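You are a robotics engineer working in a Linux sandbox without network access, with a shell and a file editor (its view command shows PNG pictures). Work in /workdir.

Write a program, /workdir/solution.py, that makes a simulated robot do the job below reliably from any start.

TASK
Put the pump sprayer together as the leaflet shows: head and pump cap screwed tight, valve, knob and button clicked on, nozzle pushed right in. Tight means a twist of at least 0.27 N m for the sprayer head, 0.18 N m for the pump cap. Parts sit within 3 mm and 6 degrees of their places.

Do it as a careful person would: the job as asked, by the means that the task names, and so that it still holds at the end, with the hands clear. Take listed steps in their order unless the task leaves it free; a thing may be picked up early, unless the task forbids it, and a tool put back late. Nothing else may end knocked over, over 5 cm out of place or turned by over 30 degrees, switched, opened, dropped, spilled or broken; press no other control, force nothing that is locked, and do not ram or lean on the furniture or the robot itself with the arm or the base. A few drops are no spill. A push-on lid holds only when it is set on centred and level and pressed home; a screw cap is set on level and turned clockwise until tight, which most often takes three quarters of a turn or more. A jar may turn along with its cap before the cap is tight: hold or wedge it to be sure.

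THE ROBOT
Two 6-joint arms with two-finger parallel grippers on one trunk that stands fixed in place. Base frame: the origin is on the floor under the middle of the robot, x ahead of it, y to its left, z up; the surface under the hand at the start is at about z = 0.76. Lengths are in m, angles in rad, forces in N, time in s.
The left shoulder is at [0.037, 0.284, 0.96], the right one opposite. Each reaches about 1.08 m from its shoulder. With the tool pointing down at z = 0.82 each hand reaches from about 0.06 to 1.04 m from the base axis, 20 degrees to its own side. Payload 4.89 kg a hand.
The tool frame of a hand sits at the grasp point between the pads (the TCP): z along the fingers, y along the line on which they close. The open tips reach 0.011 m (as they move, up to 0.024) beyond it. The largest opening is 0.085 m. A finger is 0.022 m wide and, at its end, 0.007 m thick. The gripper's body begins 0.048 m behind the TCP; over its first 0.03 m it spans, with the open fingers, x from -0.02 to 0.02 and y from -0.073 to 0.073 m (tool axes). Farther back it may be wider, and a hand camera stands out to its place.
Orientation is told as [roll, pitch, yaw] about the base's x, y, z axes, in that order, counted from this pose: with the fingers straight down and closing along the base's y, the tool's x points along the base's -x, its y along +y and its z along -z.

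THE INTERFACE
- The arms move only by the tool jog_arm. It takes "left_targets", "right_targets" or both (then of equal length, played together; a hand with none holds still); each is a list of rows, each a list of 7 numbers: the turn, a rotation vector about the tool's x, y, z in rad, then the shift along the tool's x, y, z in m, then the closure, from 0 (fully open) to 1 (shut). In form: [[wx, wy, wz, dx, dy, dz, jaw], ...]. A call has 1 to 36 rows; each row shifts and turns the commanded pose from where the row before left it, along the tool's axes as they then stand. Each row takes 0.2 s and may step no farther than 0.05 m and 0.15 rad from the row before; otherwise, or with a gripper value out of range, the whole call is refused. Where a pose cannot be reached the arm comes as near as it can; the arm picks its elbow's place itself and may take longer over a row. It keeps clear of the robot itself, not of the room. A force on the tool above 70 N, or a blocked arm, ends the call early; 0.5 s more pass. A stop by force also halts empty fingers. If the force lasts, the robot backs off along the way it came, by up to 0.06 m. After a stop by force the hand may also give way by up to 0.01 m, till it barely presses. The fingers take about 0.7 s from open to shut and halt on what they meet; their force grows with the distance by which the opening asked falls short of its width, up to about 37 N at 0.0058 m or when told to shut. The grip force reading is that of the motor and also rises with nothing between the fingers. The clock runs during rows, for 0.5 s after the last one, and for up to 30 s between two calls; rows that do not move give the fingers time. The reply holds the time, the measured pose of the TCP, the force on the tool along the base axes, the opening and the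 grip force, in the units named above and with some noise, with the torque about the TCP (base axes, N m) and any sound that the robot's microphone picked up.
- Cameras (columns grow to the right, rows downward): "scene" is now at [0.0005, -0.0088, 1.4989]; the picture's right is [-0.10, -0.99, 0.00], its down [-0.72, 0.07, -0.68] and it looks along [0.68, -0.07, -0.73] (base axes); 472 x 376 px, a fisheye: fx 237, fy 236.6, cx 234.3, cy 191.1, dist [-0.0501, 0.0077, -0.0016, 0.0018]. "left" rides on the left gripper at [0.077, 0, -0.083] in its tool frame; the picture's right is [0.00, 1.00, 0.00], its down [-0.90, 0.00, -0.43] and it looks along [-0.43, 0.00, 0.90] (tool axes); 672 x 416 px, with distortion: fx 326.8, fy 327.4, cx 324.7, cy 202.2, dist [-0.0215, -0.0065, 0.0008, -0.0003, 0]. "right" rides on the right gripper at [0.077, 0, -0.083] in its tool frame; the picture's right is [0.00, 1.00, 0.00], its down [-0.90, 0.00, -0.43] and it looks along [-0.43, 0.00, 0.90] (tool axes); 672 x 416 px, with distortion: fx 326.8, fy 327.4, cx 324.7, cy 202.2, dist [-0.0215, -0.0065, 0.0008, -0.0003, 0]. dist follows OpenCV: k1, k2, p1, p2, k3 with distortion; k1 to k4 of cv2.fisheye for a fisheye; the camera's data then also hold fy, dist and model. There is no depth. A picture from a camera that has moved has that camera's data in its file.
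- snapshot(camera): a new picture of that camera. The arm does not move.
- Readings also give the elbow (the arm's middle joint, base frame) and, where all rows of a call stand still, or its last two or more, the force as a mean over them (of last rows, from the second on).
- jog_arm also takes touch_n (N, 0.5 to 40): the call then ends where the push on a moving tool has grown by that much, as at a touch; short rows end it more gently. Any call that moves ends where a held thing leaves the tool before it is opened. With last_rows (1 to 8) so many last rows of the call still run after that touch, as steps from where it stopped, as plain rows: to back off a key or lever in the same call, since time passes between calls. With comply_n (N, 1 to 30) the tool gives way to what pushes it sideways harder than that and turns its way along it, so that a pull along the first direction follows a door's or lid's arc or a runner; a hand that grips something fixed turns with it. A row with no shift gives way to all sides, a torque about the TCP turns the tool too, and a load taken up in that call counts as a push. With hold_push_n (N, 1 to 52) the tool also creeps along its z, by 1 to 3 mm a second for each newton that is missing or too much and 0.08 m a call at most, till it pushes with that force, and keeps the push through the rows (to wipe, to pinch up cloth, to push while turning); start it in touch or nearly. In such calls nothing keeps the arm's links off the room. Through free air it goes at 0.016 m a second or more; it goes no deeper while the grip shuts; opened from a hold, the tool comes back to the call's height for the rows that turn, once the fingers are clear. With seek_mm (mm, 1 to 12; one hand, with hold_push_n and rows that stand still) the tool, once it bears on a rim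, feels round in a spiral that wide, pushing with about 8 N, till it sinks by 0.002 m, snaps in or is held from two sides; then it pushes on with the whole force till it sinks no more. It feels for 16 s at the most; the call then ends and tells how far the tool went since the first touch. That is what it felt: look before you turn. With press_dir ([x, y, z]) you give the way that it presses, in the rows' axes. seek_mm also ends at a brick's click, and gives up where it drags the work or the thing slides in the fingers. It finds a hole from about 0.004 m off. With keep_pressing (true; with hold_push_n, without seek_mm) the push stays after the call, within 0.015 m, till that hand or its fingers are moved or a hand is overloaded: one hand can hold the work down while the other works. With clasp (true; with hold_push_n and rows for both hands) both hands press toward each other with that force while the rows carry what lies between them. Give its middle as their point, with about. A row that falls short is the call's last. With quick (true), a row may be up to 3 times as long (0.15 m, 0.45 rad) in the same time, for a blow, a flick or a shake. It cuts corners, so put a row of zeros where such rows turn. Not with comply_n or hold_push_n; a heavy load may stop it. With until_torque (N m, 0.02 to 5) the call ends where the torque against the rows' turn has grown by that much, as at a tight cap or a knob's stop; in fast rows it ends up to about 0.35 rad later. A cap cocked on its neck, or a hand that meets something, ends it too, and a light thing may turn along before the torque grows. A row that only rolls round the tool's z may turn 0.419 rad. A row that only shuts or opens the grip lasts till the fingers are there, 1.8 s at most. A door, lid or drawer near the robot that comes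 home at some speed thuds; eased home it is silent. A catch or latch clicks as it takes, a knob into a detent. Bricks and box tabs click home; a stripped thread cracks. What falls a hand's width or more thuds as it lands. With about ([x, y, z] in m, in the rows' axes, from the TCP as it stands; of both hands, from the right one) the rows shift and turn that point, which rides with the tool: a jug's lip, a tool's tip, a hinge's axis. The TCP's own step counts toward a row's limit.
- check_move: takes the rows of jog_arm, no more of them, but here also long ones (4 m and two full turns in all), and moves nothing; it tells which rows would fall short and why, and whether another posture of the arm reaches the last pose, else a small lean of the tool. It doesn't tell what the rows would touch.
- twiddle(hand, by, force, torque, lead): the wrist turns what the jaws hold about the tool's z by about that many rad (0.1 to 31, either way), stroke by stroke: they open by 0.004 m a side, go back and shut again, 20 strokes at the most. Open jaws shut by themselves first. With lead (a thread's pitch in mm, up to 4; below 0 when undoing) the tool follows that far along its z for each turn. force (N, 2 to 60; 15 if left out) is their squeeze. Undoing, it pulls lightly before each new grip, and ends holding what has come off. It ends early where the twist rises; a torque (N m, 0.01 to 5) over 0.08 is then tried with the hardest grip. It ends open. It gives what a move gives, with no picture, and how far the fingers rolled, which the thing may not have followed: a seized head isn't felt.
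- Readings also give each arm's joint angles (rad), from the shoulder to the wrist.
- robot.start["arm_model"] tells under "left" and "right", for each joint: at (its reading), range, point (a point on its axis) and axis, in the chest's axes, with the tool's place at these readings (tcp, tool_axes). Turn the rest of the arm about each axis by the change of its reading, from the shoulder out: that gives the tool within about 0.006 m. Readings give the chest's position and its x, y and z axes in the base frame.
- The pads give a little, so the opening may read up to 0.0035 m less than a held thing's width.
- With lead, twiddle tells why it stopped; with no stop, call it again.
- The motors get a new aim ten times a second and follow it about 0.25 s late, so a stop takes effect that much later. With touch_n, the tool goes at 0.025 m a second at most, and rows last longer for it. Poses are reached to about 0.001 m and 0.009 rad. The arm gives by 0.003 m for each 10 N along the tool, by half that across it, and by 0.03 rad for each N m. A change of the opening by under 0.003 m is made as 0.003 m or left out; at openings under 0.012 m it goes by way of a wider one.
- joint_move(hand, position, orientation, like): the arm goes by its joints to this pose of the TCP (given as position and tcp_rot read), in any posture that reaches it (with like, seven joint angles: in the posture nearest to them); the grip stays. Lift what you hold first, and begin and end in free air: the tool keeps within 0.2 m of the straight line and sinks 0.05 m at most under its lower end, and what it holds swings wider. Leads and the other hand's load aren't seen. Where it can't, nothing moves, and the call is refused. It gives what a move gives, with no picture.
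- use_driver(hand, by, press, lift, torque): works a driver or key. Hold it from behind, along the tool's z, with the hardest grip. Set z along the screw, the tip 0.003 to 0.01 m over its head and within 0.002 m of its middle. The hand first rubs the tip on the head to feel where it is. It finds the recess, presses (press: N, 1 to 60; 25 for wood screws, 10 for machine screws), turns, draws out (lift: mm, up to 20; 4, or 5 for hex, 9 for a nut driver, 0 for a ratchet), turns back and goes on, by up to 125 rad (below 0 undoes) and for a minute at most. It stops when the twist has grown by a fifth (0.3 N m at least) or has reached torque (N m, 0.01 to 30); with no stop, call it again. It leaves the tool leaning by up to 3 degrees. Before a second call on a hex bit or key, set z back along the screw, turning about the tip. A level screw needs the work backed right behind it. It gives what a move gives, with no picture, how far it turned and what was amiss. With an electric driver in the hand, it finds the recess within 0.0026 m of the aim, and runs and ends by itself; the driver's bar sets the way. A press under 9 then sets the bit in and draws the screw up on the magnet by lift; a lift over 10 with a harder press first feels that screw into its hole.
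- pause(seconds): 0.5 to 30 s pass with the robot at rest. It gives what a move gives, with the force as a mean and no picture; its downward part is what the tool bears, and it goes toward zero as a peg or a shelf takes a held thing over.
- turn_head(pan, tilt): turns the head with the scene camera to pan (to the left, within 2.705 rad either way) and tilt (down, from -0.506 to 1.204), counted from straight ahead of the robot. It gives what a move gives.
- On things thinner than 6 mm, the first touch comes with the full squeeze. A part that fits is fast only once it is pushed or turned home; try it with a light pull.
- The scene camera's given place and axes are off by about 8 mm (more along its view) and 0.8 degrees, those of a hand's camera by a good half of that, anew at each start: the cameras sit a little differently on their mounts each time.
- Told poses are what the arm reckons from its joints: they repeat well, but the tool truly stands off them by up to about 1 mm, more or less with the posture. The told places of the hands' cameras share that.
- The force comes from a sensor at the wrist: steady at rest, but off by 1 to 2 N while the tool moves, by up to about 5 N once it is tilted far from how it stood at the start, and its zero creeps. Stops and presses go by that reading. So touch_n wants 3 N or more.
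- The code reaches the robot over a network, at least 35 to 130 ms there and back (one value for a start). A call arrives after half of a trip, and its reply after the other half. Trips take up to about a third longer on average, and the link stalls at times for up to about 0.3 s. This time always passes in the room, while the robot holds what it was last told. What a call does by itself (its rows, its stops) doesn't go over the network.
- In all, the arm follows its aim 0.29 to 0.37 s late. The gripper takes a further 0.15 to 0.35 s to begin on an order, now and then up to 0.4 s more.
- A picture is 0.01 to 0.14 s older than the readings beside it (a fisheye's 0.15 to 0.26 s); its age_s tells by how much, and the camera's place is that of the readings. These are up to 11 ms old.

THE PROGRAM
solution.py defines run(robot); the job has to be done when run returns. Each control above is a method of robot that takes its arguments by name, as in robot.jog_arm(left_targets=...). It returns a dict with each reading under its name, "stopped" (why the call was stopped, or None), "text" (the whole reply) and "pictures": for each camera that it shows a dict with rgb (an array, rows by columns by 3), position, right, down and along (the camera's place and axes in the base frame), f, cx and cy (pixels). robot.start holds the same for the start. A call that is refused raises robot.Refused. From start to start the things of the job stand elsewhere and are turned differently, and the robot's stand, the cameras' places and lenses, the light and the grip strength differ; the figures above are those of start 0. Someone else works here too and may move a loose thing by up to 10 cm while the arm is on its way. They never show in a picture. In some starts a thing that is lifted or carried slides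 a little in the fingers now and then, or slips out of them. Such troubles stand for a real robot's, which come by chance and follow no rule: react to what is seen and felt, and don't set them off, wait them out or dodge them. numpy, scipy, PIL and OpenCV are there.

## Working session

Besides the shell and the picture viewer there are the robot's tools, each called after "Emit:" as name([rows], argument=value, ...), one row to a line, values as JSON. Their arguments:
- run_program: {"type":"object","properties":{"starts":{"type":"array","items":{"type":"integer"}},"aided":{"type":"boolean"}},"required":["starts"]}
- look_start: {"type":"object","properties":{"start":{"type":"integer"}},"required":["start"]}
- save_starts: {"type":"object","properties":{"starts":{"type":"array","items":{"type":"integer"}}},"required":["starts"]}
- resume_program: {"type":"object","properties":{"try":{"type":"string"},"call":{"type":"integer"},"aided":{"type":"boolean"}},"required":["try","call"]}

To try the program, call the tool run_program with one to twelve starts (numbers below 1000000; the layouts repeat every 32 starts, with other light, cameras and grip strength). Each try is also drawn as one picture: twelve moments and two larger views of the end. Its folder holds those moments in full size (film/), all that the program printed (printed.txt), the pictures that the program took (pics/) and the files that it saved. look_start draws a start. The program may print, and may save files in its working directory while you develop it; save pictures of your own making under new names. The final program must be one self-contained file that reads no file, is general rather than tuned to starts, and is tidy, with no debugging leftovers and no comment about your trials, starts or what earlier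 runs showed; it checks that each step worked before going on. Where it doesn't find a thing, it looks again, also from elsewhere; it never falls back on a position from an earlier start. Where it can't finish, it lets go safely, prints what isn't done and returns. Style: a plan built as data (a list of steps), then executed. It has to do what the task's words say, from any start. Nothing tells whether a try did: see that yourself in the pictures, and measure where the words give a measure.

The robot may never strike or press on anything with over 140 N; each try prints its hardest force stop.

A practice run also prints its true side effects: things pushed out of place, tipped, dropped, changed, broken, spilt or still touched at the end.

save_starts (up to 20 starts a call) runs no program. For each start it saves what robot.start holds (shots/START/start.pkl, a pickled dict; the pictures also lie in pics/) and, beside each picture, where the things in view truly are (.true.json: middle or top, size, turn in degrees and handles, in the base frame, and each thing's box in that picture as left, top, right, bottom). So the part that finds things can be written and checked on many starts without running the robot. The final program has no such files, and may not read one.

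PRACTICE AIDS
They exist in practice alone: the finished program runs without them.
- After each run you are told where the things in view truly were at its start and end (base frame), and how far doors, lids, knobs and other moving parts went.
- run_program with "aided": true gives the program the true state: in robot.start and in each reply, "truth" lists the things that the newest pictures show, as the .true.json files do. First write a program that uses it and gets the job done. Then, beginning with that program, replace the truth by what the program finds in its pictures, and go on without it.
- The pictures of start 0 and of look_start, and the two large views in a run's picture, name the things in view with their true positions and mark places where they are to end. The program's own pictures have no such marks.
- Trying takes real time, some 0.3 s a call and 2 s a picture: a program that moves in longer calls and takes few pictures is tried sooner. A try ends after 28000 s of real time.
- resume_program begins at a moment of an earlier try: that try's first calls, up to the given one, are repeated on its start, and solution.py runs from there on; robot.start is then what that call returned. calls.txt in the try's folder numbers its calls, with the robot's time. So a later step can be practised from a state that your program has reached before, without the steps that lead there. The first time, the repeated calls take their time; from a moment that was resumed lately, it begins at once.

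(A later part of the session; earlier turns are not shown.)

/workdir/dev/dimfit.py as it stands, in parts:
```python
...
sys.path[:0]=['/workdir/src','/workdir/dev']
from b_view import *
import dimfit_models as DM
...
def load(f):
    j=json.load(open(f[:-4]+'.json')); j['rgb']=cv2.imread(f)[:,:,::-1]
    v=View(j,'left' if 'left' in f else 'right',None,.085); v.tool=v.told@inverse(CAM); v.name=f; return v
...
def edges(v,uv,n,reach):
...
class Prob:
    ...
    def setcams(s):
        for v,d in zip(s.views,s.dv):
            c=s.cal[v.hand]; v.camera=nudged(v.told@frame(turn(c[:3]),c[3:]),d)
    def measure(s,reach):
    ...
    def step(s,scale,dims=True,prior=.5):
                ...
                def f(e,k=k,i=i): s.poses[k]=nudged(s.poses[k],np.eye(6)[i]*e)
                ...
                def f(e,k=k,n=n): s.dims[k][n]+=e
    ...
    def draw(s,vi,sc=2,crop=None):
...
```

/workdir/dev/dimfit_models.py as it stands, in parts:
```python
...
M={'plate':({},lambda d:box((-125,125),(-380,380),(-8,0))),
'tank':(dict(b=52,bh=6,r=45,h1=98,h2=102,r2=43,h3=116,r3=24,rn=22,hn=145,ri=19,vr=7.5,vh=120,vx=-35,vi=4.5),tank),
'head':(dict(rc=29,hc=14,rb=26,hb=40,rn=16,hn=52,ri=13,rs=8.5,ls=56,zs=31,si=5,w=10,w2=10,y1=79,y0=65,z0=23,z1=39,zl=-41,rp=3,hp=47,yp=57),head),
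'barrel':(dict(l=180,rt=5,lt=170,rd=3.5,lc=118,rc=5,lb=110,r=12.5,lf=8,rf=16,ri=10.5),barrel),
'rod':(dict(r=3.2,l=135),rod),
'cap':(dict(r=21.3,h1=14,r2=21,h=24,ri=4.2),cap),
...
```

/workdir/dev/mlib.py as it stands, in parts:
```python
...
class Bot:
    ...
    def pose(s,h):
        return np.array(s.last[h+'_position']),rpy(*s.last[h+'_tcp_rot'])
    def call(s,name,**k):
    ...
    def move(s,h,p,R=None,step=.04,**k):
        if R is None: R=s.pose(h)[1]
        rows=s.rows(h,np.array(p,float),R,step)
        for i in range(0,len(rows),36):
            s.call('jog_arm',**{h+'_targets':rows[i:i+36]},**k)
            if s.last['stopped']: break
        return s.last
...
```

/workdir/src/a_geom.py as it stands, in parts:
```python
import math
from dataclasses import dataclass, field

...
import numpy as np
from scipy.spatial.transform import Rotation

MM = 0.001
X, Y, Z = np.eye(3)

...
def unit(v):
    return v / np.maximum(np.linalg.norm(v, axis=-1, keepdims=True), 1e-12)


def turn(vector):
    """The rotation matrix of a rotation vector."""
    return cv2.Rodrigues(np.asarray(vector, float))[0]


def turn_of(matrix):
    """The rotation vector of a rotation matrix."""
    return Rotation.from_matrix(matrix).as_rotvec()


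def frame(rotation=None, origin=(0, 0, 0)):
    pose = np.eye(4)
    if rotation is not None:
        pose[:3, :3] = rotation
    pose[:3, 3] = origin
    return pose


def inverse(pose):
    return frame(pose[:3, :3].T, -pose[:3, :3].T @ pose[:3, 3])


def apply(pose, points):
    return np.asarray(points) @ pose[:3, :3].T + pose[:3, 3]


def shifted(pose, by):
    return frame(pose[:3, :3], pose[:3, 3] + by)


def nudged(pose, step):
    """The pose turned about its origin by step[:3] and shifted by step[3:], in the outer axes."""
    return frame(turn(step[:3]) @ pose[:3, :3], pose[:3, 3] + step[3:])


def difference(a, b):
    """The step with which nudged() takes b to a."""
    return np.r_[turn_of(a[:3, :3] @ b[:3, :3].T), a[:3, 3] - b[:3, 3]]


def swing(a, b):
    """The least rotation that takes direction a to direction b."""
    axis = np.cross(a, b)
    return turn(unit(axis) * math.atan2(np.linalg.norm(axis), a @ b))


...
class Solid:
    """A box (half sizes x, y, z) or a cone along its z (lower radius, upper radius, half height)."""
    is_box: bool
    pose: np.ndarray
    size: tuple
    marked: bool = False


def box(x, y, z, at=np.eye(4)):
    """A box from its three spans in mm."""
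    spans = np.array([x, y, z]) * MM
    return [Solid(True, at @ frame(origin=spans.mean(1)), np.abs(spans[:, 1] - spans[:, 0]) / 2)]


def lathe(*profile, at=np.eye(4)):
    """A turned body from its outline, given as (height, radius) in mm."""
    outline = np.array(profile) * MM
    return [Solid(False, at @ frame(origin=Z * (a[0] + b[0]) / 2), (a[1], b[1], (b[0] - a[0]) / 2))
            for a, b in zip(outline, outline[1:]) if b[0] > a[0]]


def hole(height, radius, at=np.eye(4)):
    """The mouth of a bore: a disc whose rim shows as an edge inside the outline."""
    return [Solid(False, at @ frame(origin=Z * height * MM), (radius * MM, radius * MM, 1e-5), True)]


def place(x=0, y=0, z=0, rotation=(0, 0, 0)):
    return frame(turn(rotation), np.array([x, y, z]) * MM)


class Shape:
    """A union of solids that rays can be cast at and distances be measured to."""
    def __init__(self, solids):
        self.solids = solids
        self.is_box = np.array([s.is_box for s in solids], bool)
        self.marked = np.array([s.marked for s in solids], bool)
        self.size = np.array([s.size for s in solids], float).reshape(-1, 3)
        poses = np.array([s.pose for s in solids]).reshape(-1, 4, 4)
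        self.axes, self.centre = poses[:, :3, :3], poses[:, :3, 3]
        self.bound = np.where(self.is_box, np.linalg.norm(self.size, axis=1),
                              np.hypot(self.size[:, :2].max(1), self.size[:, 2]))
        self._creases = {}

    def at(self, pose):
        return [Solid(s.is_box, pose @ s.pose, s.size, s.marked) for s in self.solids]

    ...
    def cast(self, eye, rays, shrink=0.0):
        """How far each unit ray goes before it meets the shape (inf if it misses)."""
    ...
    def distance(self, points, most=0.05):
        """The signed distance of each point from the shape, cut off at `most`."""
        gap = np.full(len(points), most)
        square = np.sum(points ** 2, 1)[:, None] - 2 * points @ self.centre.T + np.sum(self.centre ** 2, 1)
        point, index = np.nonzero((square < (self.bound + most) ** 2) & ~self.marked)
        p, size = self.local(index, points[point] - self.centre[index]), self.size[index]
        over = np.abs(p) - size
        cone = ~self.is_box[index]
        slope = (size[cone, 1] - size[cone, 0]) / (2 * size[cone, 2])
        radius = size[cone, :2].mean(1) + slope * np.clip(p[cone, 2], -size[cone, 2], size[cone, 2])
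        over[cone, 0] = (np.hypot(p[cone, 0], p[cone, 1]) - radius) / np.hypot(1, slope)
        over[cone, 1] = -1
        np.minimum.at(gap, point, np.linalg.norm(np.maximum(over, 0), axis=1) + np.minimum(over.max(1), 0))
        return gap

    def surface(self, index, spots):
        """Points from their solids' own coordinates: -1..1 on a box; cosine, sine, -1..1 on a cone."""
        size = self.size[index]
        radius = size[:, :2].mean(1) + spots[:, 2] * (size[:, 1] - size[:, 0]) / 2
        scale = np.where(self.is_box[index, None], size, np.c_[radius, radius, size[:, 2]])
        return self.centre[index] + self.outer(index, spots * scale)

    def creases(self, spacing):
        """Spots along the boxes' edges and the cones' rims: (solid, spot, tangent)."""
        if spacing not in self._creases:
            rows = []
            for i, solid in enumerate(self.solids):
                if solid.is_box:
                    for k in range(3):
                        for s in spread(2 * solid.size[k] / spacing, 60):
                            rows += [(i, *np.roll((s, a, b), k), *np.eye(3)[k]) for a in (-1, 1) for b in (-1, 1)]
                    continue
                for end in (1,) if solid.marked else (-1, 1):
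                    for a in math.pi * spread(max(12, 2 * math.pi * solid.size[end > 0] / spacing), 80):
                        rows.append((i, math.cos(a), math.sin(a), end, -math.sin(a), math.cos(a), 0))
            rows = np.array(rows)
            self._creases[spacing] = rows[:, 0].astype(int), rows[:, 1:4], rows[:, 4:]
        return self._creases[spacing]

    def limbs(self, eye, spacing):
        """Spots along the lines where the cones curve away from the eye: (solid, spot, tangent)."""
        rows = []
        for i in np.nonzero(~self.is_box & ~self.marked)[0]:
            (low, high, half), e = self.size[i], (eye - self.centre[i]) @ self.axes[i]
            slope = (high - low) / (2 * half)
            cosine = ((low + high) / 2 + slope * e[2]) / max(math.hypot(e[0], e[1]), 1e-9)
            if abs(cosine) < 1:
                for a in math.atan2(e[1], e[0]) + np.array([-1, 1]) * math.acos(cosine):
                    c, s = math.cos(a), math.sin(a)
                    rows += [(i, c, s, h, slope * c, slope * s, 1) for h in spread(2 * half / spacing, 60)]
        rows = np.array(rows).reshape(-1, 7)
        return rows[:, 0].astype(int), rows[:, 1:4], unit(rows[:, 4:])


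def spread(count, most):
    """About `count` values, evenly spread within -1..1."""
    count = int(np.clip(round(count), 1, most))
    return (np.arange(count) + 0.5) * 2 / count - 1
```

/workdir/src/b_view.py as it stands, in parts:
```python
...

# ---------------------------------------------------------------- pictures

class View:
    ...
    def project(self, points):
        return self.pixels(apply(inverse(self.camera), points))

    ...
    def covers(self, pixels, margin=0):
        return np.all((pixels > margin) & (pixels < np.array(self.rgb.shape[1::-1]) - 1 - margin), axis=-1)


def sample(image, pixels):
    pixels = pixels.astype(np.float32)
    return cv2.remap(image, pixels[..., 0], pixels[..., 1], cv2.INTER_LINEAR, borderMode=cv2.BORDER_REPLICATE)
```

```bash
cd /workdir; cat > dev/refit2.py <<'E'
import sys; sys.path[:0]=['/workdir/src','/workdir/dev']
from dimfit import *
def vees(d):
    s=[]
    for y in (d['y1'],d['y2']):
        for g in (-1,1):
            a=place(d['x'],y,d['z'],(0,-g*math.pi/4,0))
            s+=box((g*d['l0'],g*d['l1']),(-d['w'],d['w']),(-8-d['t'],-8),a)
    return s
DM.M['vees']=(dict(x=-51.5,y1=280,y2=302,z=18.1,w=3,l0=-12,l1=8,t=6),vees)
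if __name__=='__main__':
    p=pickle.load(open('dev/p4.pkl','rb'))
    new=[load(f) for f in sorted(glob.glob('runs/008_start4/pics/0*t.png'))[2:]]
    p.views+=new; p.dv=np.vstack([p.dv,np.zeros((len(new),6))])
    p.poses['vees']=p.poses['board'].copy(); p.dims['vees']=dict(DM.M['vees'][0]); p.free['vees']=[]
    p.dims['tank'].update(vr=7.9,vh=117,vi=4.8,vx=-37)
    for reach,sc in [(5,3),(4,2),(4,1.5),(3,1),(3,1),(2,.7),(2,.7)]:
        p.measure(reach); print(p.step(sc,True))
    for k in p.dims: print(k,np.round(p.poses[k][:3,3]*1000,1),np.round(p.poses[k][:3,2],3),' '.join(f'{a}={b:.1f}' for a,b in p.dims[k].items()))
    print(p.cal,np.round(p.dv.std(0)*1000,2),np.round(np.abs(p.dv).max(0)*1000,2))
    pickle.dump(p,open('/tmp/p.pkl','wb'))
    import zoom
    zoom.p=p; Zm=zoom.Zm
    L=[Zm(i,'nozzle',(0,0,8),62) for i in (25,26,27,29)]+[Zm(i,'tank',(-36,0,115),41) for i in (35,36,38,39)]
    L=[cv2.resize(i,(480,480)) for i in L]
    top=np.vstack([np.hstack(L[i:i+4]) for i in range(0,8,4)])
    bot=cv2.resize(np.hstack([p.draw(i,1) for i in (32,33,42)]),(1920,396))
    cv2.imwrite('/tmp/a.png',np.vstack([top,bot]))
E
python3 dev/refit2.py
```

```text
0.29782574905710024
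0.2777971156380469
0.27267179193788105
0.25835982291560505
0.2570851333914314
0.2416571729948106
0.24661876486402096
plate [685.   0. 768.] [0. 0. 1.] 
tank [ 7.304e+02 -2.000e-01  7.680e+02] [0. 0. 1.] b=51.3 bh=5.2 r=50.2 h1=95.7 h2=98.9 r2=49.5 h3=114.0 r3=24.6 rn=24.7 hn=145.4 ri=21.2 vr=4.1 vh=117.3 vx=-40.1 vi=4.1
head [ 740.6 -210.4  810.6] [0. 0. 1.] rc=29.3 hc=15.8 rb=26.8 hb=39.2 rn=16.6 hn=50.4 ri=12.3 rs=8.7 ls=55.7 zs=28.9 si=4.8 w=9.9 w2=9.0 y1=79.6 y0=63.0 z0=20.6 z1=36.0 zl=-41.1 rp=2.8 hp=44.9 yp=55.1
barrel [549.  110.2 779.9] [-0.99  -0.142 -0.005] l=178.1 rt=5.8 lt=169.6 rd=3.1 lc=107.9 rc=4.2 lb=99.0 r=12.1 lf=9.5 rf=15.9 ri=12.2
rod [745.2 309.8 768. ] [0. 0. 1.] r=3.9 l=135.2
cap [ 589.7 -140.2  768. ] [0. 0. 1.] r=21.3 h1=16.0 r2=21.3 h=23.7 ri=4.0
knob [ 647.8 -281.5  768. ] [0. 0. 1.] rs=8.5 h0=11.1 r0=14.3 h1=15.1 r=21.0 h2=25.0 h3=30.0 r3=15.3 h=29.3
button [601.5 173.7 768. ] [0. 0. 1.] r=9.4 h1=13.5 h=13.3 r2=9.5
valve [686.4 170.8 776.5] [0.961 0.278 0.   ] ls=8.1 rs=4.0 r=7.9 h=11.0
nozzle [633.9 275.8 786.1] [-0.001  1.     0.   ] ls=25.9 rs=4.8 r=8.0 h1=29.8 h=39.0 rt=2.9
board [685.   0. 768.] [0. 0. 1.] pr=24.3 ph=50.0 px=56.2 py=-210.4 tx=45.6 n0=52.8 n1=60.8 nl=42.0 nh=12.3 gx=60.3 gy=199.8 gw=19.8 g0=32.1 g1=39.9 gz=95.5 gh=105.4 gr=12.8 rr=13.7 rh=10.3 vx=-49.5 vy=149.7 vw=13.5 vh=12.2 vr=4.5 kx=60.4 ky=309.7 kw=19.3 kh=22.4 kr=10.3
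vees [685.   0. 768.] [0. 0. 1.] x=-53.3 y1=279.8 y2=302.8 z=20.4 w=3.1 l0=-12.8 l1=7.8 t=4.3
{'left': array([ 0.00230677,  0.01112707, -0.00641311,  0.00266315, -0.00655061,
       -0.00301362]), 'right': array([ 0.00202888,  0.00165334,  0.00056797, -0.00150668, -0.00454904,
        0.00010659])} [0.28 0.25 0.2  0.11 0.11 0.09] [0.85 0.73 0.56 0.28 0.32 0.27]
```

View /tmp/a.png

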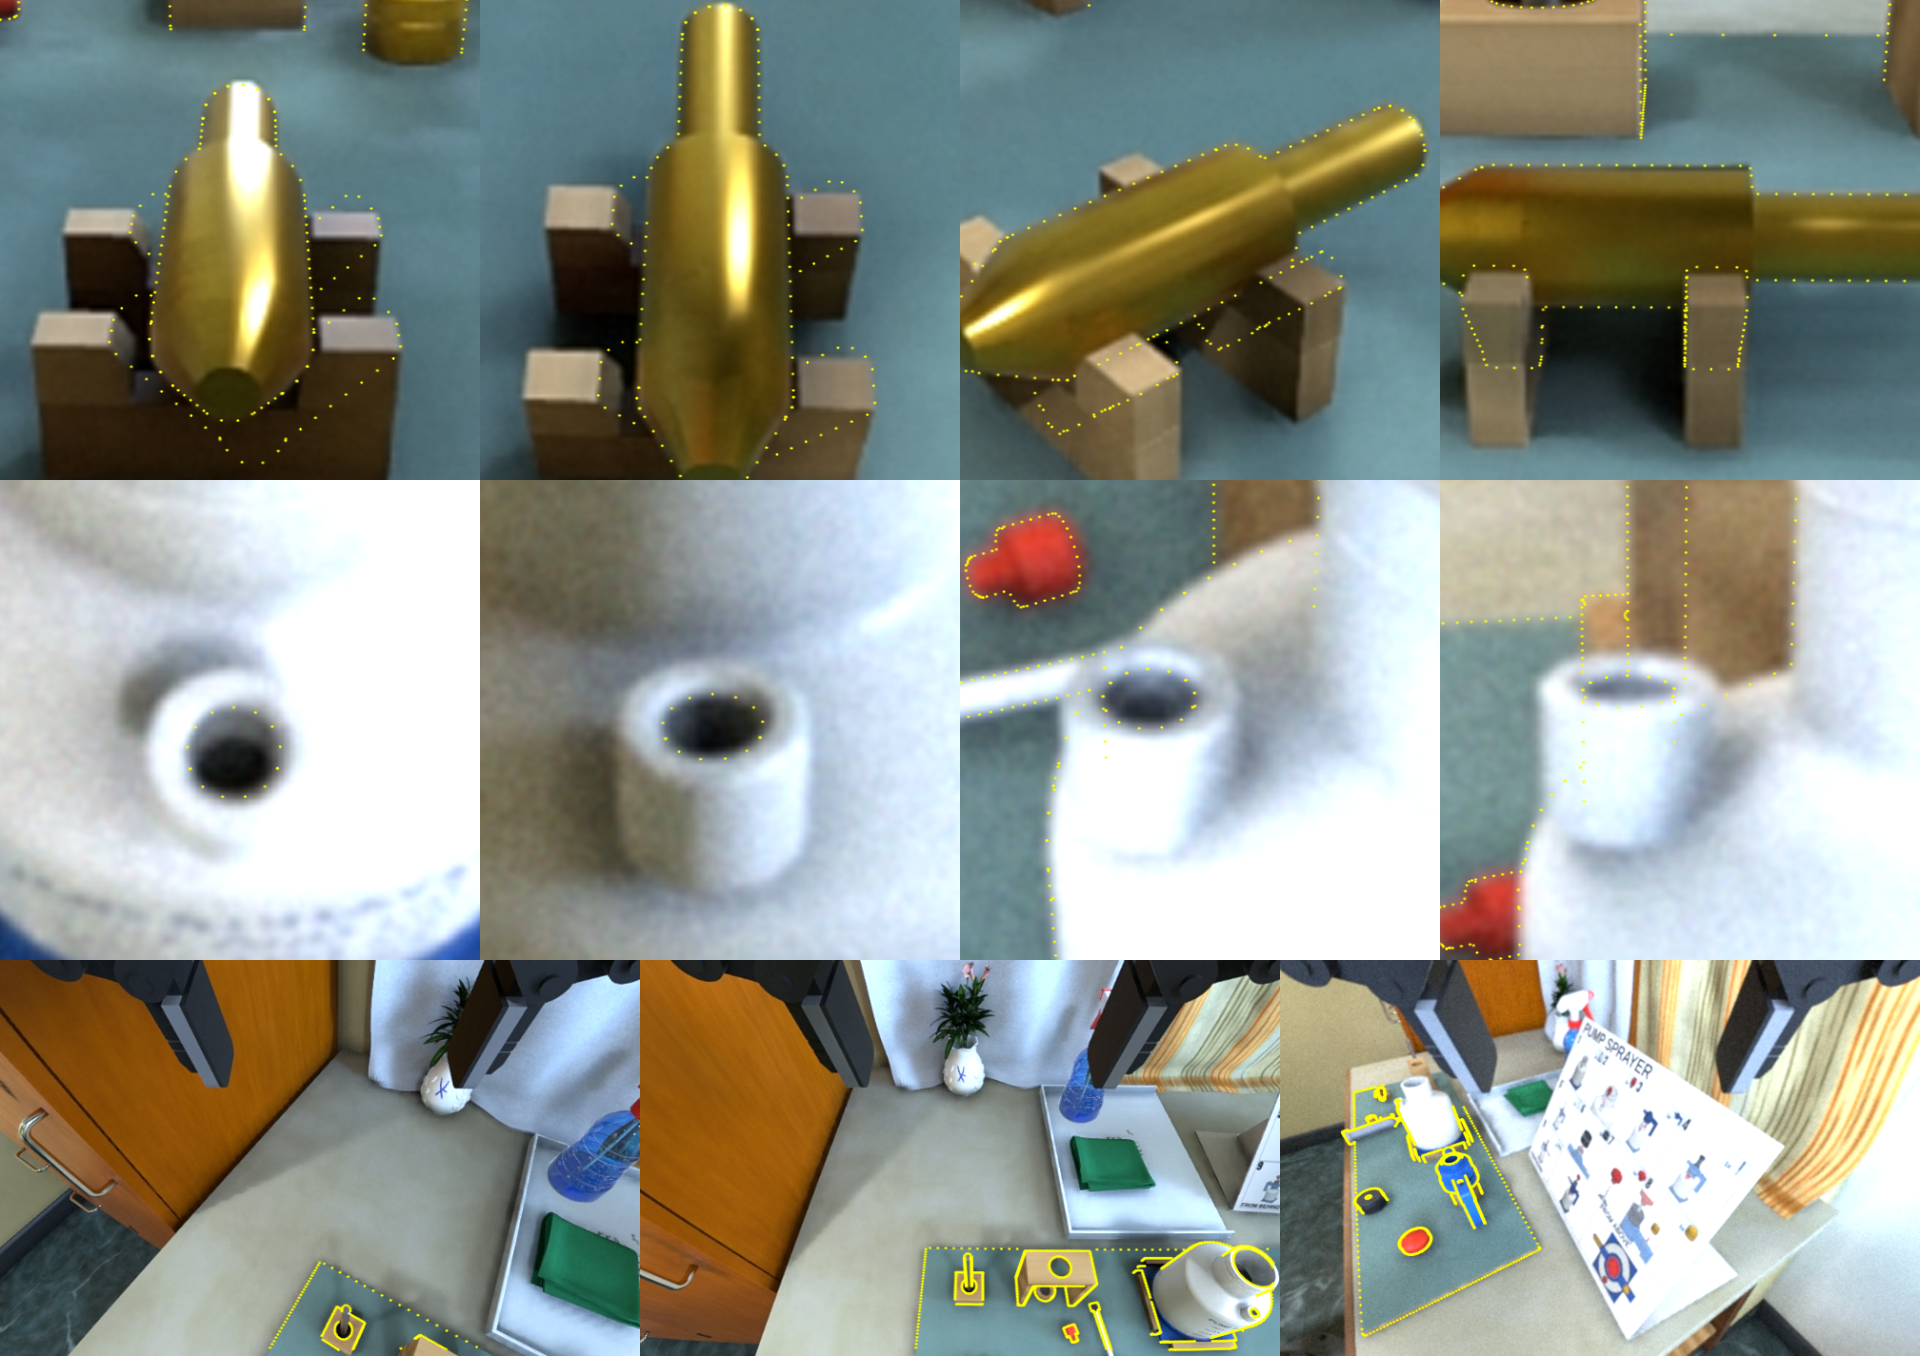

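```bash
cd /workdir; ls . src dev runs; cat > dev/refit3.py <<'E'
import sys; sys.path[:0]=['/workdir/src','/workdir/dev']
from dimfit import *
import refit2
def vees(d):
    s=[]
    for y in (d['y1'],d['y2']):
        a=place(d['x'],y)
        s+=box((-d['o'],d['o']),(-d['w'],d['w']),(0,d['b']),a)
        for g in (-1,1): s+=box((g*d['i'],g*d['o']),(-d['w'],d['w']),(d['b'],d['h']),a)
    return s
DM.M['vees']=(dict(x=-51.5,y1=280,y2=302.8,w=3,o=17,i=9.5,b=10,h=18),vees)
p=pickle.load(open('/tmp/p.pkl','rb'))
p.dims['vees']=dict(DM.M['vees'][0]); p.dims['tank'].update(vr=7.7)
for reach,sc in [(5,3),(4,2),(3,1),(3,1),(2,.7),(2,.7)]:
    p.measure(reach); p.step(sc,True)
for k in ('vees','tank'): print(k,' '.join(f'{a}={b:.1f}' for a,b in p.dims[k].items()))
p.setcams()
B=np.array([.685,0,0])
def ortho(vi,z=.76):
    x,y=np.meshgrid(np.arange(700,-250,-2.),np.arange(850,-700,-2.),indexing='ij')
    P=np.stack([x*MM+B[0],y*MM,x*0+z],-1); v=p.views[vi]
    uv=v.project(P.reshape(-1,3)).reshape(x.shape+(2,))
    im=(sample(v.rgb,uv)*v.covers(uv)[...,None])[:,:,::-1].astype(np.uint8).copy()
    for g in range(-200,700,100): r=(700-g)//2; cv2.line(im,(0,r),(900,r),(0,0,255)); cv2.putText(im,str(g),(0,r-2),0,.4,(0,255,255))
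    for g in range(-600,850,100): c=(850-g)//2; cv2.line(im,(c,0),(c,900),(0,0,255)); cv2.putText(im,str(g),(c+1,470),0,.4,(0,255,255))
    return im
cv2.imwrite('/tmp/a.png',np.vstack([np.hstack([ortho(31),ortho(33)]),np.hstack([ortho(41),ortho(42)])]))
E
python3 dev/refit3.py
```

```text
.:
dev
pics
runs
shots
solution.py
src
start0

dev:
__pycache__
dimfit.py
dimfit_models.py
flip.py
grip_rect.py
mlib.py
mont.py
p4.pkl
refit.py
refit2.py
tab.py
zoom.py

runs:
002_start1
004_start0
005_start0
006_start4
007_start4
008_start4

src:
a_geom.py
b_view.py
vees x=-49.5 y1=279.8 y2=302.8 w=3.0 o=18.0 i=10.4 b=11.7 h=17.5
tank b=51.3 bh=5.2 r=50.2 h1=95.4 h2=98.6 r2=49.6 h3=114.0 r3=24.5 rn=24.7 hn=145.4 ri=21.2 vr=7.9 vh=117.4 vx=-40.1 vi=4.1
```

View /tmp/a.png

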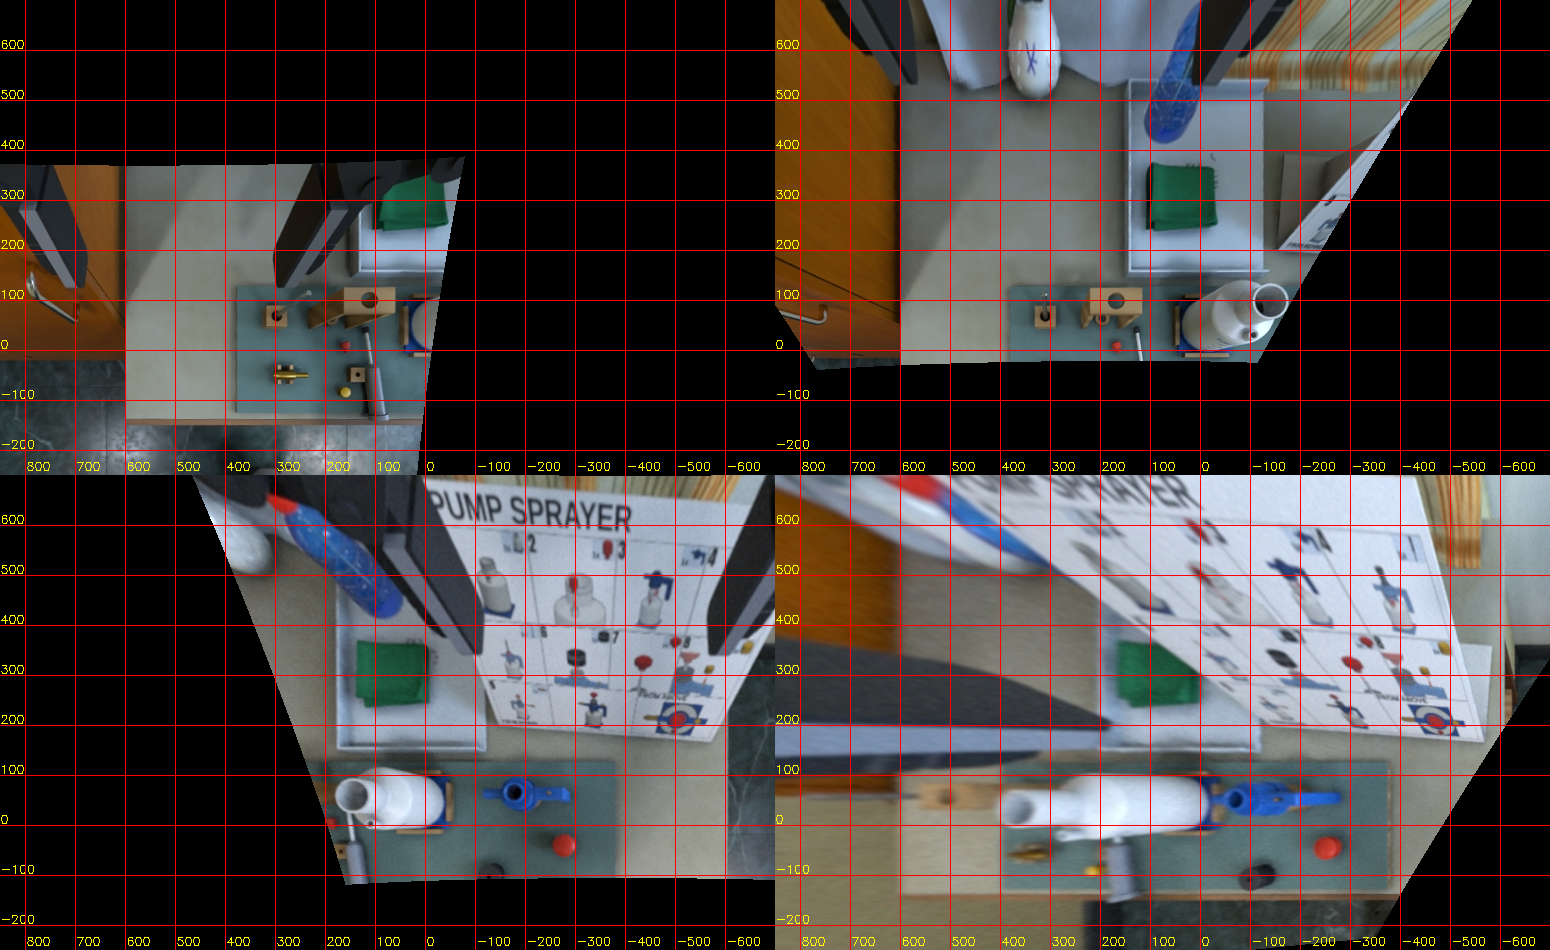

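```bash
cd /workdir; python3 - <<'E'
s=open('src/a_geom.py').read()
s=s.replace('''def box(x, y, z, at=np.eye(4)):
    """A box from its three spans in mm."""
    spans = np.array([x, y, z]) * MM
    return [Solid(True, at @ frame(origin=spans.mean(1)), np.abs(spans[:, 1] - spans[:, 0]) / 2)]
''','''def box(x, y, z, at=np.eye(4), marked=False):
    """A box from its three spans in mm."""
    spans = np.array([x, y, z]) * MM
    return [Solid(True, at @ frame(origin=spans.mean(1)), np.abs(spans[:, 1] - spans[:, 0]) / 2, marked)]


def beam(start, end, radius):
    """A round bar between two points."""
    way = end - start
    return [Solid(False, frame(swing(Z, unit(way + 1e-9)), start + way / 2), (radius, radius, np.linalg.norm(way) / 2))]
''')
s=s.replace('''    """A box (half sizes x, y, z) or a cone along its z (lower radius, upper radius, half height)."""''','''    """A box (half sizes x, y, z) or a cone along its z (lower radius, upper radius, half height).

    A marked solid is only a line to be seen: it hides nothing and is in nobody's way.
    """''')
s=s.replace('''                        for s in spread(2 * solid.size[k] / spacing, 60):''','''                        for s in spread(2 * solid.size[k] / spacing, 60) if solid.size[k] else ():''')
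s=s.replace('''for a in (-1, 1) for b in (-1, 1)]
                    continue''','''for a in (-1, 1) for b in (-1, 1)
                                     if not solid.marked or np.roll((s, a, b), k)[2] > 0]
                    continue''')
s=s.replace('''        square = np.sum(points ** 2, 1)[:, None] - 2 * points @ self.centre.T + np.sum(self.centre ** 2, 1)
        point, index = np.nonzero((square < (self.bound + most) ** 2) & ~self.marked)
''','''        near = np.nonzero(np.all((self.centre + self.extent + most > points.min(0))
                                 & (self.centre - self.extent - most < points.max(0)), 1) & ~self.marked)[0]
        inside = np.ones((len(points), len(near)), bool)
        for k in range(3):
            inside &= np.abs(points[:, k, None] - self.centre[near, k]) < self.extent[near, k] + most
        point, index = np.nonzero(inside)
        index = near[index]
''')
s=s.replace('''        self.bound = np.where(self.is_box, np.linalg.norm(self.size, axis=1),
                              np.hypot(self.size[:, :2].max(1), self.size[:, 2]))
''','''        widest = self.size[:, :2].max(1)
        self.bound = np.where(self.is_box, np.linalg.norm(self.size, axis=1), np.hypot(widest, self.size[:, 2]))
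        half = np.where(self.is_box[:, None], self.size, np.c_[widest, widest, self.size[:, 2]])
        self.extent = np.einsum('nij,nj->ni', np.abs(self.axes), half)
''')
s=s.replace('''    def limbs(self''','''    def skin(self, spacing):
        """Points spread over the solids' surfaces."""
        rows = []
        for i in np.nonzero(~self.marked)[0]:
            steps = [np.linspace(-1, 1, 1 + math.ceil(2 * half / spacing)) for half in self.size[i]]
            if self.is_box[i]:
                rows += [(i, *spot) for spot in itertools.product(*steps) if max(np.abs(spot)) == 1]
            else:
                around = math.pi * spread(max(8, 2 * math.pi * max(self.size[i, :2]) / spacing), 48)
                rows += [(i, math.cos(a), math.sin(a), h) for a in around for h in steps[2]]
        rows = np.array(rows)
        return self.surface(rows[:, 0].astype(int), rows[:, 1:])

    def limbs(self''')
s=s.replace("import math\n","import functools\nimport itertools\nimport math\n").replace("X, Y, Z = np.eye(3)","QUARTER = math.pi / 2\nX, Y, Z = np.eye(3)\nHANDS = ('left', 'right')")
open('src/a_geom.py','w').write(s)
E
cp src/b_view.py dev/old_view.py; sed -i 's/from b_view import/from old_view import/' dev/dimfit.py
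cat > src/b_models.py <<'E'
from a_geom import *


# ---------------------------------------------------------------- the things, measured in mm

def sides(make):
    """What `make` gives for both signs."""
    return make(-1) + make(1)


# The work board: origin in the middle of its top, x away from the robot, y along it.
BOARD_HEIGHT = 0.768
TANK_PLACE, POST_PLACE = place(45.3), place(56, -210.4)
ROD_PLACE, NOZZLE_PLACE = place(60.2, 310), place(-51.3, 276, 18.1, (-QUARTER, 0, 0))
GANTRY, VALVE_BLOCK = place(60.1, 200), place(-49.8, 149.9)
BOARD = Shape(
    box((-125, 125), (-380, 380), (0, 0), marked=True)
    + lathe((0, 24.3), (50, 24.3), at=POST_PLACE)
    + sides(lambda s: box((s * 52.8, s * 60.8), (-42, 42), (0, 12.3), TANK_PLACE)
            + box((-42, 42), (s * 52.8, s * 60.8), (0, 12.3), TANK_PLACE)
            + box((-19.8, 19.8), (s * 32.1, s * 39.9), (0, 95.5), GANTRY))
    + box((-19.8, 19.8), (-39.9, 39.9), (95.5, 105.4), GANTRY) + hole(105.4, 12.8, GANTRY)
    + lathe((0, 13.7), (10.3, 13.7), at=GANTRY)
    + box((-13.5, 13.5), (-13.5, 13.5), (0, 12.1), VALVE_BLOCK) + hole(12.1, 4.5, VALVE_BLOCK)
    + box((-19.3, 19.3), (-19.3, 19.3), (0, 22.3), ROD_PLACE) + hole(22.3, 10.3, ROD_PLACE)
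    + [solid for y in (279.8, 302.8)
       for solid in box((-18, 18), (-3, 3), (0, 10), place(-49.8, y))
       + sides(lambda s: box((s * 9.7, s * 18), (-3, 3), (10, 17.5), place(-49.8, y)))])

# What carries the parts, and what the arms keep away from, in the board's frame.
GROUND = Shape(box((-125, 125), (-380, 380), (-20, 0)) + box((-150, 560), (-600, 600), (-60, -8)))
ROOM = Shape(box((145, 515), (-125, 155), (-8, 18))          # tray
             + box((380, 520), (10, 140), (0, 260))          # spray bottle
             + box((430, 600), (220, 440), (0, 320))         # vase
             + box((490, 700), (-900, 700), (-100, 1500))    # curtain
             + box((-70, 700), (600, 1000), (-700, 1500)))   # wardrobe

# The leaflet's easel: origin in the middle of its front foot.
LEAFLET = Shape(box((0, 3), (-210, 210), (0, 292), place(rotation=(0, 0.436, 0))))
EASEL = Shape(box((0, 60), (-215, 215), (0, 297), place(-2, rotation=(0, 0.436, 0))))

BOSS = place(-40)
TANK = Shape(box((-51.3, 51.3), (-51.3, 51.3), (0, 5.2))
             + lathe((5.2, 50.2), (95.5, 50.2), (98.6, 49.6), (114, 24.7), (145.4, 24.7)) + hole(145.4, 21.2)
             + lathe((100, 7.9), (117.4, 7.9), at=BOSS) + hole(117.4, 4.2, BOSS))

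# A part's z is the axis on which it is put on, and points out of its seat.
SPOUT, PIN = place(z=28.9, rotation=(-QUARTER, 0, 0)), place(y=-55.1)
VALVE = Shape(lathe((-8.2, 3.2), (-7.2, 4), (0, 4), (0, 7.9), (11.1, 7.9)))
HEAD = Shape(lathe((0, 29.3), (15.8, 29.3), (15.8, 26.8), (39.2, 26.8), (39.2, 16.5), (50.5, 16.5)) + hole(50.5, 12.3)
             + lathe((20, 8.7), (55.7, 8.7), at=SPOUT) + hole(55.7, 5, SPOUT)
             + box((-9.5, 9.5), (-79.7, -20), (20.5, 36.6)) + box((-8.8, 8.8), (-79.7, -62.9), (-41.2, 20.5))
             + lathe((36.6, 2.8), (45, 2.8), at=PIN))
BARREL = Shape(lathe((-178.2, 5.8), (-169.7, 5.8), (-169.7, 3.1), (-108.5, 3.1), (-108.5, 3.8), (-99, 12.1),
                     (-9.5, 12.1), (-9.5, 16), (0, 16)) + hole(0, 12.2))
ROD = Shape(lathe((0, 9.5), (8, 9.5), (8, 3.9), (135, 3.9)))
CAP = Shape(lathe((0, 21.3), (23.8, 21.3)) + hole(23.8, 4.2))
KNOB = Shape(lathe((0, 8.5), (10.5, 8.5), (10.5, 13.3), (15.1, 21), (25, 21), (30, 15.2)))
BUTTON = Shape(lathe((0, 9.5), (13.2, 9.5), (14.7, 6)))
NOZZLE = Shape(lathe((-25.9, 3.8), (-24.9, 4.8), (0, 4.8), (0, 8), (29.7, 8), (39, 2.9)))


# ---------------------------------------------------------------- the gripper, in the tool's frame

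FULL_GAP = 0.085
CAMERA = frame(np.array([[0, -0.9027, -0.4303], [1, 0, 0], [0, -0.4303, 0.9027]]), (0.077, 0, -0.083))
PAD_LENGTH, PAD_WIDTH = 37.5 * MM, 22 * MM


def tip_of(gap):
    """How far the finger tips reach beyond the tool's origin: they swing on links."""
    return math.sqrt((57.5 * MM) ** 2 - (gap / 2 - 5.7 * MM) ** 2) - 33.5 * MM


def link(start, end, width, thickness):
    """A flat link between two (y, z) points."""
    angle = math.atan2(end[0] - start[0], end[1] - start[1])
    return box((-width / 2, width / 2), (-thickness / 2, thickness / 2), (-5, math.dist(start, end) + 5),
               place(0, *start, (-angle, 0, 0)))


@functools.cache
def gripper(gap_mm):
    """The shapes of the fingers and of the rest of the hand, at this opening."""
    half, tip = gap_mm / 2, tip_of(gap_mm * MM) / MM
    fingers = sides(lambda s: box((-11, 11), (s * half, s * (half + 7.5)), (tip - 37.5, tip))
                    + box((-11, 11), (s * (half + 7.5), s * (half + 13.5)), (tip - 37.5, tip - 5.5)))
    elbow = (56 + half * 0.15, -66 - half * 0.48)
    rest = sides(lambda s: box((-15, 15), (s * half, s * (half + 30)), (tip - 54, tip - 41))
                 + link((s * 13.2, -77.5), (s * (half + 7.5), tip - 44.5), 39, 12)
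                 + link((s * elbow[0], elbow[1]), (s * (half + 24), tip - 49), 30, 14)
                 + link((s * 30, -84), (s * elbow[0], elbow[1]), 20, 14))
    rest += (box((-19, 19), (-24, 24), (-102, -49)) + box((-19, 19), (-40, 40), (-102, -66))
             + lathe((-205, 38), (-101, 38)) + box((-57, -35), (-16, 16), (-122, -82))
             + box((-21, 21), (-19, 19), (-26, -2), CAMERA) + box((35, 72), (-10, 10), (-126, -103)))
    return Shape(fingers), Shape(rest)


@functools.cache
def hand_points(gap_mm):
    """Points on the hand, and the berth that each needs."""
    fingers, rest = gripper(gap_mm)
    near, far = fingers.skin(5.6 * MM), rest.skin(14 * MM)
    near, far = near[fingers.distance(near) > -1e-4], far[rest.distance(far) > -1e-3]
    far = far[np.unique(np.round(far / (9 * MM)), axis=0, return_index=True)[1]]
    return np.vstack([near, far]), np.r_[np.zeros(len(near)), np.where(far[:, 2] > -0.06, 3 * MM, 6 * MM)]
E
cat > src/c_view.py <<'E'
from b_models import *


# ---------------------------------------------------------------- pictures

@dataclass
class Body:
    """A thing and where it is: in the base frame, or in the tool frame of the hand that holds it."""
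    shape: Shape
    pose: np.ndarray
    colour: str = None
    hand: str = None

    def seen(self, view):
        """Its pose in the base frame when the picture was taken."""
        return view.tools[self.hand] @ self.pose if self.hand else self.pose


@dataclass
class Camera:
    """What has been learnt of a hand's camera: how it sits on its mount, and how it shows the board's colour."""
    mount: np.ndarray = field(default_factory=lambda: np.zeros(6))
    board_tint: np.ndarray = None


class View:
    """A picture of a hand's camera, with the robot's state at that time."""

    def __init__(self, picture, hand, camera, tools, robot_solids):
        self.hand, self.camera, self.tools, self.robot_solids = hand, camera, tools, robot_solids
        self.rgb = picture['rgb'].astype(np.float32)
        self.focal = np.array([picture['f'], picture['fy']])
        self.middle = np.array([picture['cx'], picture['cy']])
        self.dist = np.asarray(picture['dist'], float)
        axes = np.column_stack([picture[k] for k in ('right', 'down', 'along')])
        self.told = frame(Rotation.from_matrix(axes).as_matrix(), picture['position'])
        self.offset = np.zeros(3)
        self.maps = {}

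    @property
    def pose(self):
        return shifted(self.told @ nudged(np.eye(4), self.camera.mount), self.offset)

    def pixels(self, points):
        """Where points, given in the camera's axes, lie in the picture."""
        k1, k2, p1, p2, k3 = self.dist
        x, y = np.clip(points[:, :2] / np.maximum(points[:, 2:], 1e-4), -1.6, 1.6).T
        r = x * x + y * y
        radial = 1 + r * (k1 + r * (k2 + r * k3))
        bent = np.c_[x * radial + 2 * p1 * x * y + p2 * (r + 2 * x * x),
                     y * radial + p1 * (r + 2 * y * y) + 2 * p2 * x * y]
        return bent * self.focal + self.middle

    def project(self, points):
        points = np.asarray(points)
        return self.pixels(apply(inverse(self.pose), points.reshape(-1, 3))).reshape(*points.shape[:-1], 2)

    def covers(self, pixels, margin=0):
        return np.all((pixels > margin) & (pixels < np.array(self.rgb.shape[1::-1]) - 1 - margin), axis=-1)

    def hiders(self, bodies):
        """All that may stand between the camera and a thing."""
        return Shape(self.robot_solids + [solid for body in bodies for solid in body.shape.at(body.seen(self))])

    def sees(self, points, hiders, short=2 * MM):
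        eye = self.pose[:3, 3]
        free = hiders.cast(eye, unit(points - eye)) > np.linalg.norm(points - eye, axis=1) - short
        return free & self.covers(self.project(points), 3)

    def tint(self):
        """For each pixel: the logarithms of red over green, of blue over green, and of the brightness."""
        if 'tint' not in self.maps:
            r, g, b = np.moveaxis(np.log(cv2.GaussianBlur(self.rgb, (0, 0), 0.8) + 6), 2, 0)
            self.maps['tint'] = np.dstack([r - g, b - g, (r + g + b) / 3])
        return self.maps['tint']

    def likeness(self, colour):
        """For each pixel, from 0 to 1, how much it looks like that colour."""
        if colour not in self.maps:
            margins = COLOURS[colour](*np.moveaxis(self.tint() - self.camera.board_tint, 2, 0))
            self.maps[colour] = np.clip(0.5 + np.min(margins, axis=0), 0, 1).astype(np.float32)
        return self.maps[colour]


# Each colour's bounds on the tint, counted from the board's: all are positive where it shows.
COLOURS = {}


def sample(image, pixels):
    flat = pixels.reshape(len(pixels), -1, 2).astype(np.float32)
    values = cv2.remap(image, flat[..., 0], flat[..., 1], cv2.INTER_LINEAR, borderMode=cv2.BORDER_REPLICATE)
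    return values.reshape(pixels.shape[:-1] + image.shape[2:])


# ---------------------------------------------------------------- fitting shapes to the edges in pictures

def outline(view, body, hiders):
    """The visible points of a body's outline: in its own frame, in the picture, and their outward normals there."""
    shape, pose, camera = body.shape, body.seen(view), view.pose
    to_camera, eye = inverse(camera) @ pose, apply(inverse(pose), camera[:3, 3])
    spacing = 4 * MM if shape.bound.max() > 0.04 and np.linalg.norm(eye) > 0.25 else 1.5 * MM
    index, spots, tangents = (np.concatenate(a) for a in zip(shape.creases(spacing), shape.limbs(eye, spacing)))
    points = shape.surface(index, spots)
    depth = np.linalg.norm(points - eye, axis=1)
    rays = (points - eye) / depth[:, None]
    across = np.cross(rays, shape.outer(index, tangents))
    keep = view.covers(view.pixels(apply(to_camera, points)), 5) & (np.linalg.norm(across, axis=1) > 0.25)
    keep[keep] = shape.cast(eye, rays[keep], 0.12 * MM) > depth[keep] - 0.2 * MM
    index, points, depth, rays, across = (a[keep] for a in (index, points, depth, rays, unit(across) / view.focal[0]))
    plus, minus = (shape.cast(eye, unit(rays + s * across)) > depth + 12 * MM for s in (0.6, -0.6))
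    across[minus] *= -1
    inner = shape.marked[index]
    keep = (plus != minus) | inner
    for s in (-3, 0, 3):
        beside = unit(rays[keep] + s * across[keep]) @ pose[:3, :3].T
        keep[keep] = hiders.cast(camera[:3, 3], beside, 0.3 * MM) > depth[keep] - MM
    points, rays, across = points[keep], rays[keep], across[keep] * depth[keep, None]
    pixels = view.pixels(apply(to_camera, points))
    along = unit(view.pixels(apply(to_camera, points + np.cross(rays, across))) - pixels)
    normals = np.c_[-along[:, 1], along[:, 0]]
    normals *= np.sign(np.sum(normals * (view.pixels(apply(to_camera, points + across)) - pixels), 1))[:, None]
    return points, pixels, normals, inner[keep]


def find_edges(view, colour, pixels, normals, inner, reach):
    """How far along its normal each point's edge lies in the picture, and how sure that is (0 to 1)."""
    steps = np.arange(-reach - 3, reach + 3.01, 0.5)
    line = pixels[:, None] + steps[:, None] * normals[:, None]
    along = np.c_[-normals[:, 1], normals[:, 0]][:, None]
    profile = sum(sample(view.rgb, line + s * along) for s in (-1, 0, 1)) / 3
    slope = np.linalg.norm(profile[:, 7:-3] - profile[:, 3:-7], axis=2)
    sure = np.clip((slope - 4) / 25, 0, 1)
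    if colour:
        like = sample(view.likeness(colour), line)
        sure *= np.where(inner[:, None], 0.7, np.clip(0.25 + 1.5 * (like[:, :-10] - like[:, 10:]), 0.02, 1))
    steps, rows = steps[5:-5], np.arange(len(pixels))
    worth, expected = sure * slope ** 0.3, np.zeros(len(pixels))
    if reach > 4:
        shifts = np.array(list(itertools.product(np.arange(-reach, reach + 1), repeat=2)))
        shifts = shifts[np.linalg.norm(shifts, axis=1) <= reach]
        votes = worth[rows, np.round((shifts @ normals.T - steps[0]) * 2).astype(int)].sum(1)
        expected = normals @ shifts[np.argmax(votes * (1 - 0.1 * np.linalg.norm(shifts, axis=1) / reach))]
    peaks = (slope[:, 1:-1] >= slope[:, :-2]) & (slope[:, 1:-1] > slope[:, 2:])
    worth = peaks * worth[:, 1:-1] * np.exp(-0.5 * ((steps[1:-1] - expected[:, None]) / (1 + 0.3 * reach)) ** 2)
    best = worth.argmax(1) + 1
    before, top, after = (slope[rows, best + k] for k in (-1, 0, 1))
    offsets = steps[best] + 0.25 * (before - after) / np.minimum(before - 2 * top + after, -1e-6)
    return np.clip(offsets, -reach - 1, reach + 1), sure[rows, best] * (worth.max(1) > 0)


@dataclass
class Match:
    """How well a body fits the pictures: the number of outline points in view, and the share that lie on edges."""
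    count: int = 0
    hits: float = 0.0

    @property
    def share(self):
        return self.hits / (self.count + 5)


def fit(views, free, others, reaches, slack=0.1 * MM, calibrate=False):
    """Move the free bodies until their outlines lie on the pictures' edges, and tell how well each does.

    `free` lists (body, spread): how far it may be off, as three turns and three shifts or as their covariance.
    Each picture may stand off its told place by about `slack`; with `calibrate` the cameras' mounts are fitted too.
    """
    bodies = [body for body, _ in free]
    cameras = list({view.hand: view.camera for view in views}.items()) if calibrate else []
    first_view, first_mount = 6 * len(free), 6 * len(free) + 3 * len(views)
    spreads = [s for _, s in free] + [[slack] * 3] * len(views) + [[0.008] * 3 + [0.005] * 3] * len(cameras)
    prior = np.linalg.inv(block_diag(*[s if np.ndim(s) == 2 else np.diag(np.square(s)) for s in spreads]))
    starts = [body.pose for body in bodies]
    for reach in reaches:
        slopes, offsets, weights, owners = [], [], [], []
        for (v, view), (b, body) in itertools.product(enumerate(views), enumerate(bodies)):
            riding = body.hand == view.hand
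            kept, view.offset = view.offset, view.offset * (not riding)
            hiders = view.hiders([other for other in (*bodies, *others) if other is not body])
            points, pixels, normals, inner = outline(view, body, hiders)
            camera, view.offset = view.pose, kept
            if len(points) < 6:
                continue
            offset, sure = find_edges(view, body.colour, pixels, normals, inner, reach)
            local = apply(inverse(camera) @ body.seen(view), points)
            pull = np.column_stack([np.sum((view.pixels(local + 1e-5 * axis) - pixels) * normals, 1) * 1e5
                                    for axis in (X, Y, Z)])
            outer = pull @ camera[:3, :3].T
            own = outer @ view.tools[body.hand][:3, :3] if body.hand else outer
            slope = np.zeros((len(points), len(prior)))
            slope[:, 6 * b:6 * b + 6] = np.c_[np.cross(points @ body.pose[:3, :3].T, own), own]
            slope[:, first_view + 3 * v:first_view + 3 * v + 3] = -outer * (not riding)
            for c, (hand, _) in enumerate(cameras):
                if hand == view.hand:
                    slope[:, first_mount + 6 * c:first_mount + 6 * c + 6] = -np.c_[np.cross(local, pull), pull]
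            slopes.append(slope), offsets.append(offset), weights.append(sure), owners.append(np.full(len(sure), b))
        if not slopes:
            return [Match() for _ in bodies]
        slope, offset, sure, owner = (np.concatenate(a) for a in (slopes, offsets, weights, owners))
        state = np.concatenate([difference(body.pose, start) for body, start in zip(bodies, starts)]
                               + [view.offset for view in views] + [camera.mount for _, camera in cameras])
        step = np.zeros(len(prior))
        for scale in np.geomspace(1.5 * reach, max(0.9, 0.3 * reach), 6):
            weight = sure / (1 + ((offset - slope @ step) / scale) ** 2) ** 2
            step = np.linalg.solve((slope.T * weight) @ slope + prior, (slope.T * weight) @ offset - prior @ state)
        for b, body in enumerate(bodies):
            body.pose = nudged(body.pose, step[6 * b:6 * b + 6])
        for v, view in enumerate(views):
            view.offset = view.offset + step[first_view + 3 * v:first_view + 3 * v + 3]
        for c, (_, camera) in enumerate(cameras):
            camera.mount = camera.mount + step[first_mount + 6 * c:first_mount + 6 * c + 6]
    hits = np.minimum(1, 2.5 * sure) * np.exp(-0.5 * ((offset - slope @ step) / 0.9) ** 2)
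    return [Match(int(np.sum(owner == b)), float(hits[owner == b].sum())) for b in range(len(bodies))]
E
sed -i 's/^from scipy.spatial.transform import Rotation/from scipy.linalg import block_diag\nfrom scipy.spatial.transform import Rotation/' src/a_geom.py
cat > src/d_arm.py <<'E'
from c_view import *


# ---------------------------------------------------------------- the arms

DOWN = np.diag([-1.0, 1.0, -1.0])  # the tool's axes with the fingers straight down


class Trouble(Exception):
    """Something did not go as planned."""


def level(yaw=0.0, pitch=0.0):
    """The tool's axes, turned from straight down: a pitch below zero lifts the fingers toward the yaw."""
    return turn(Z * yaw) @ turn(Y * pitch) @ DOWN


class Arm:
    """An arm's geometry, with the elbow up and the wrist the way round in which it starts."""

    def __init__(self, model, chest):
        points, across = np.array(model['point']) + chest, np.array(model['axis'][1])
        tcp, along = np.array(model['tcp']) + chest, np.array(model['tool_axes'][2])
        self.base, self.limits = points[0], np.array(model['range'])
        self.hand_length = (tcp - points[5]) @ along
        joints = np.array([points[1], points[3], points[5], tcp - self.hand_length * along]) - self.base
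        self.offsets = joints @ across
        self.lengths = np.linalg.norm(np.diff(joints - np.outer(self.offsets, across), axis=0), axis=1)

    def posture(self, tools):
        """For each tool pose: its (heading, pitch, roll, spin), how far the joints are from their limits, the links."""
        upper, fore, link_length = self.lengths
        wrist = tools[:, :3, 3] - self.hand_length * tools[:, :3, 2]
        x, y, z = (wrist - self.base).T
        heading = np.arctan2(y, x) - np.arcsin(np.clip(self.offsets[3] / np.hypot(x, y), -1, 1))
        out, across = (np.c_[np.cos(heading + a), np.sin(heading + a), 0 * z] for a in (0, QUARTER))
        own = np.einsum('nji,njk->nik', np.stack([out, across, 0 * out + Z], 2), tools[:, :3, :3]) @ DOWN
        pitch, roll = np.arctan2(own[:, 0, 2], own[:, 2, 2]), np.arcsin(np.clip(-own[:, 1, 2], -1, 1))
        spin = np.arctan2(own[:, 1, 0], own[:, 1, 1])
        knuckle = wrist - link_length * (np.cos(pitch)[:, None] * out - np.sin(pitch)[:, None] * Z)
        radius, height = np.sum((knuckle - self.base) * out, 1), (knuckle - self.base)[:, 2]
        span = np.hypot(radius, height)
        bend = np.arccos(np.clip((span ** 2 - upper ** 2 - fore ** 2) / (2 * upper * fore), -1, 1))
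        lean = np.arctan2(radius, height) - np.arctan2(fore * np.sin(bend), upper + fore * np.cos(bend))
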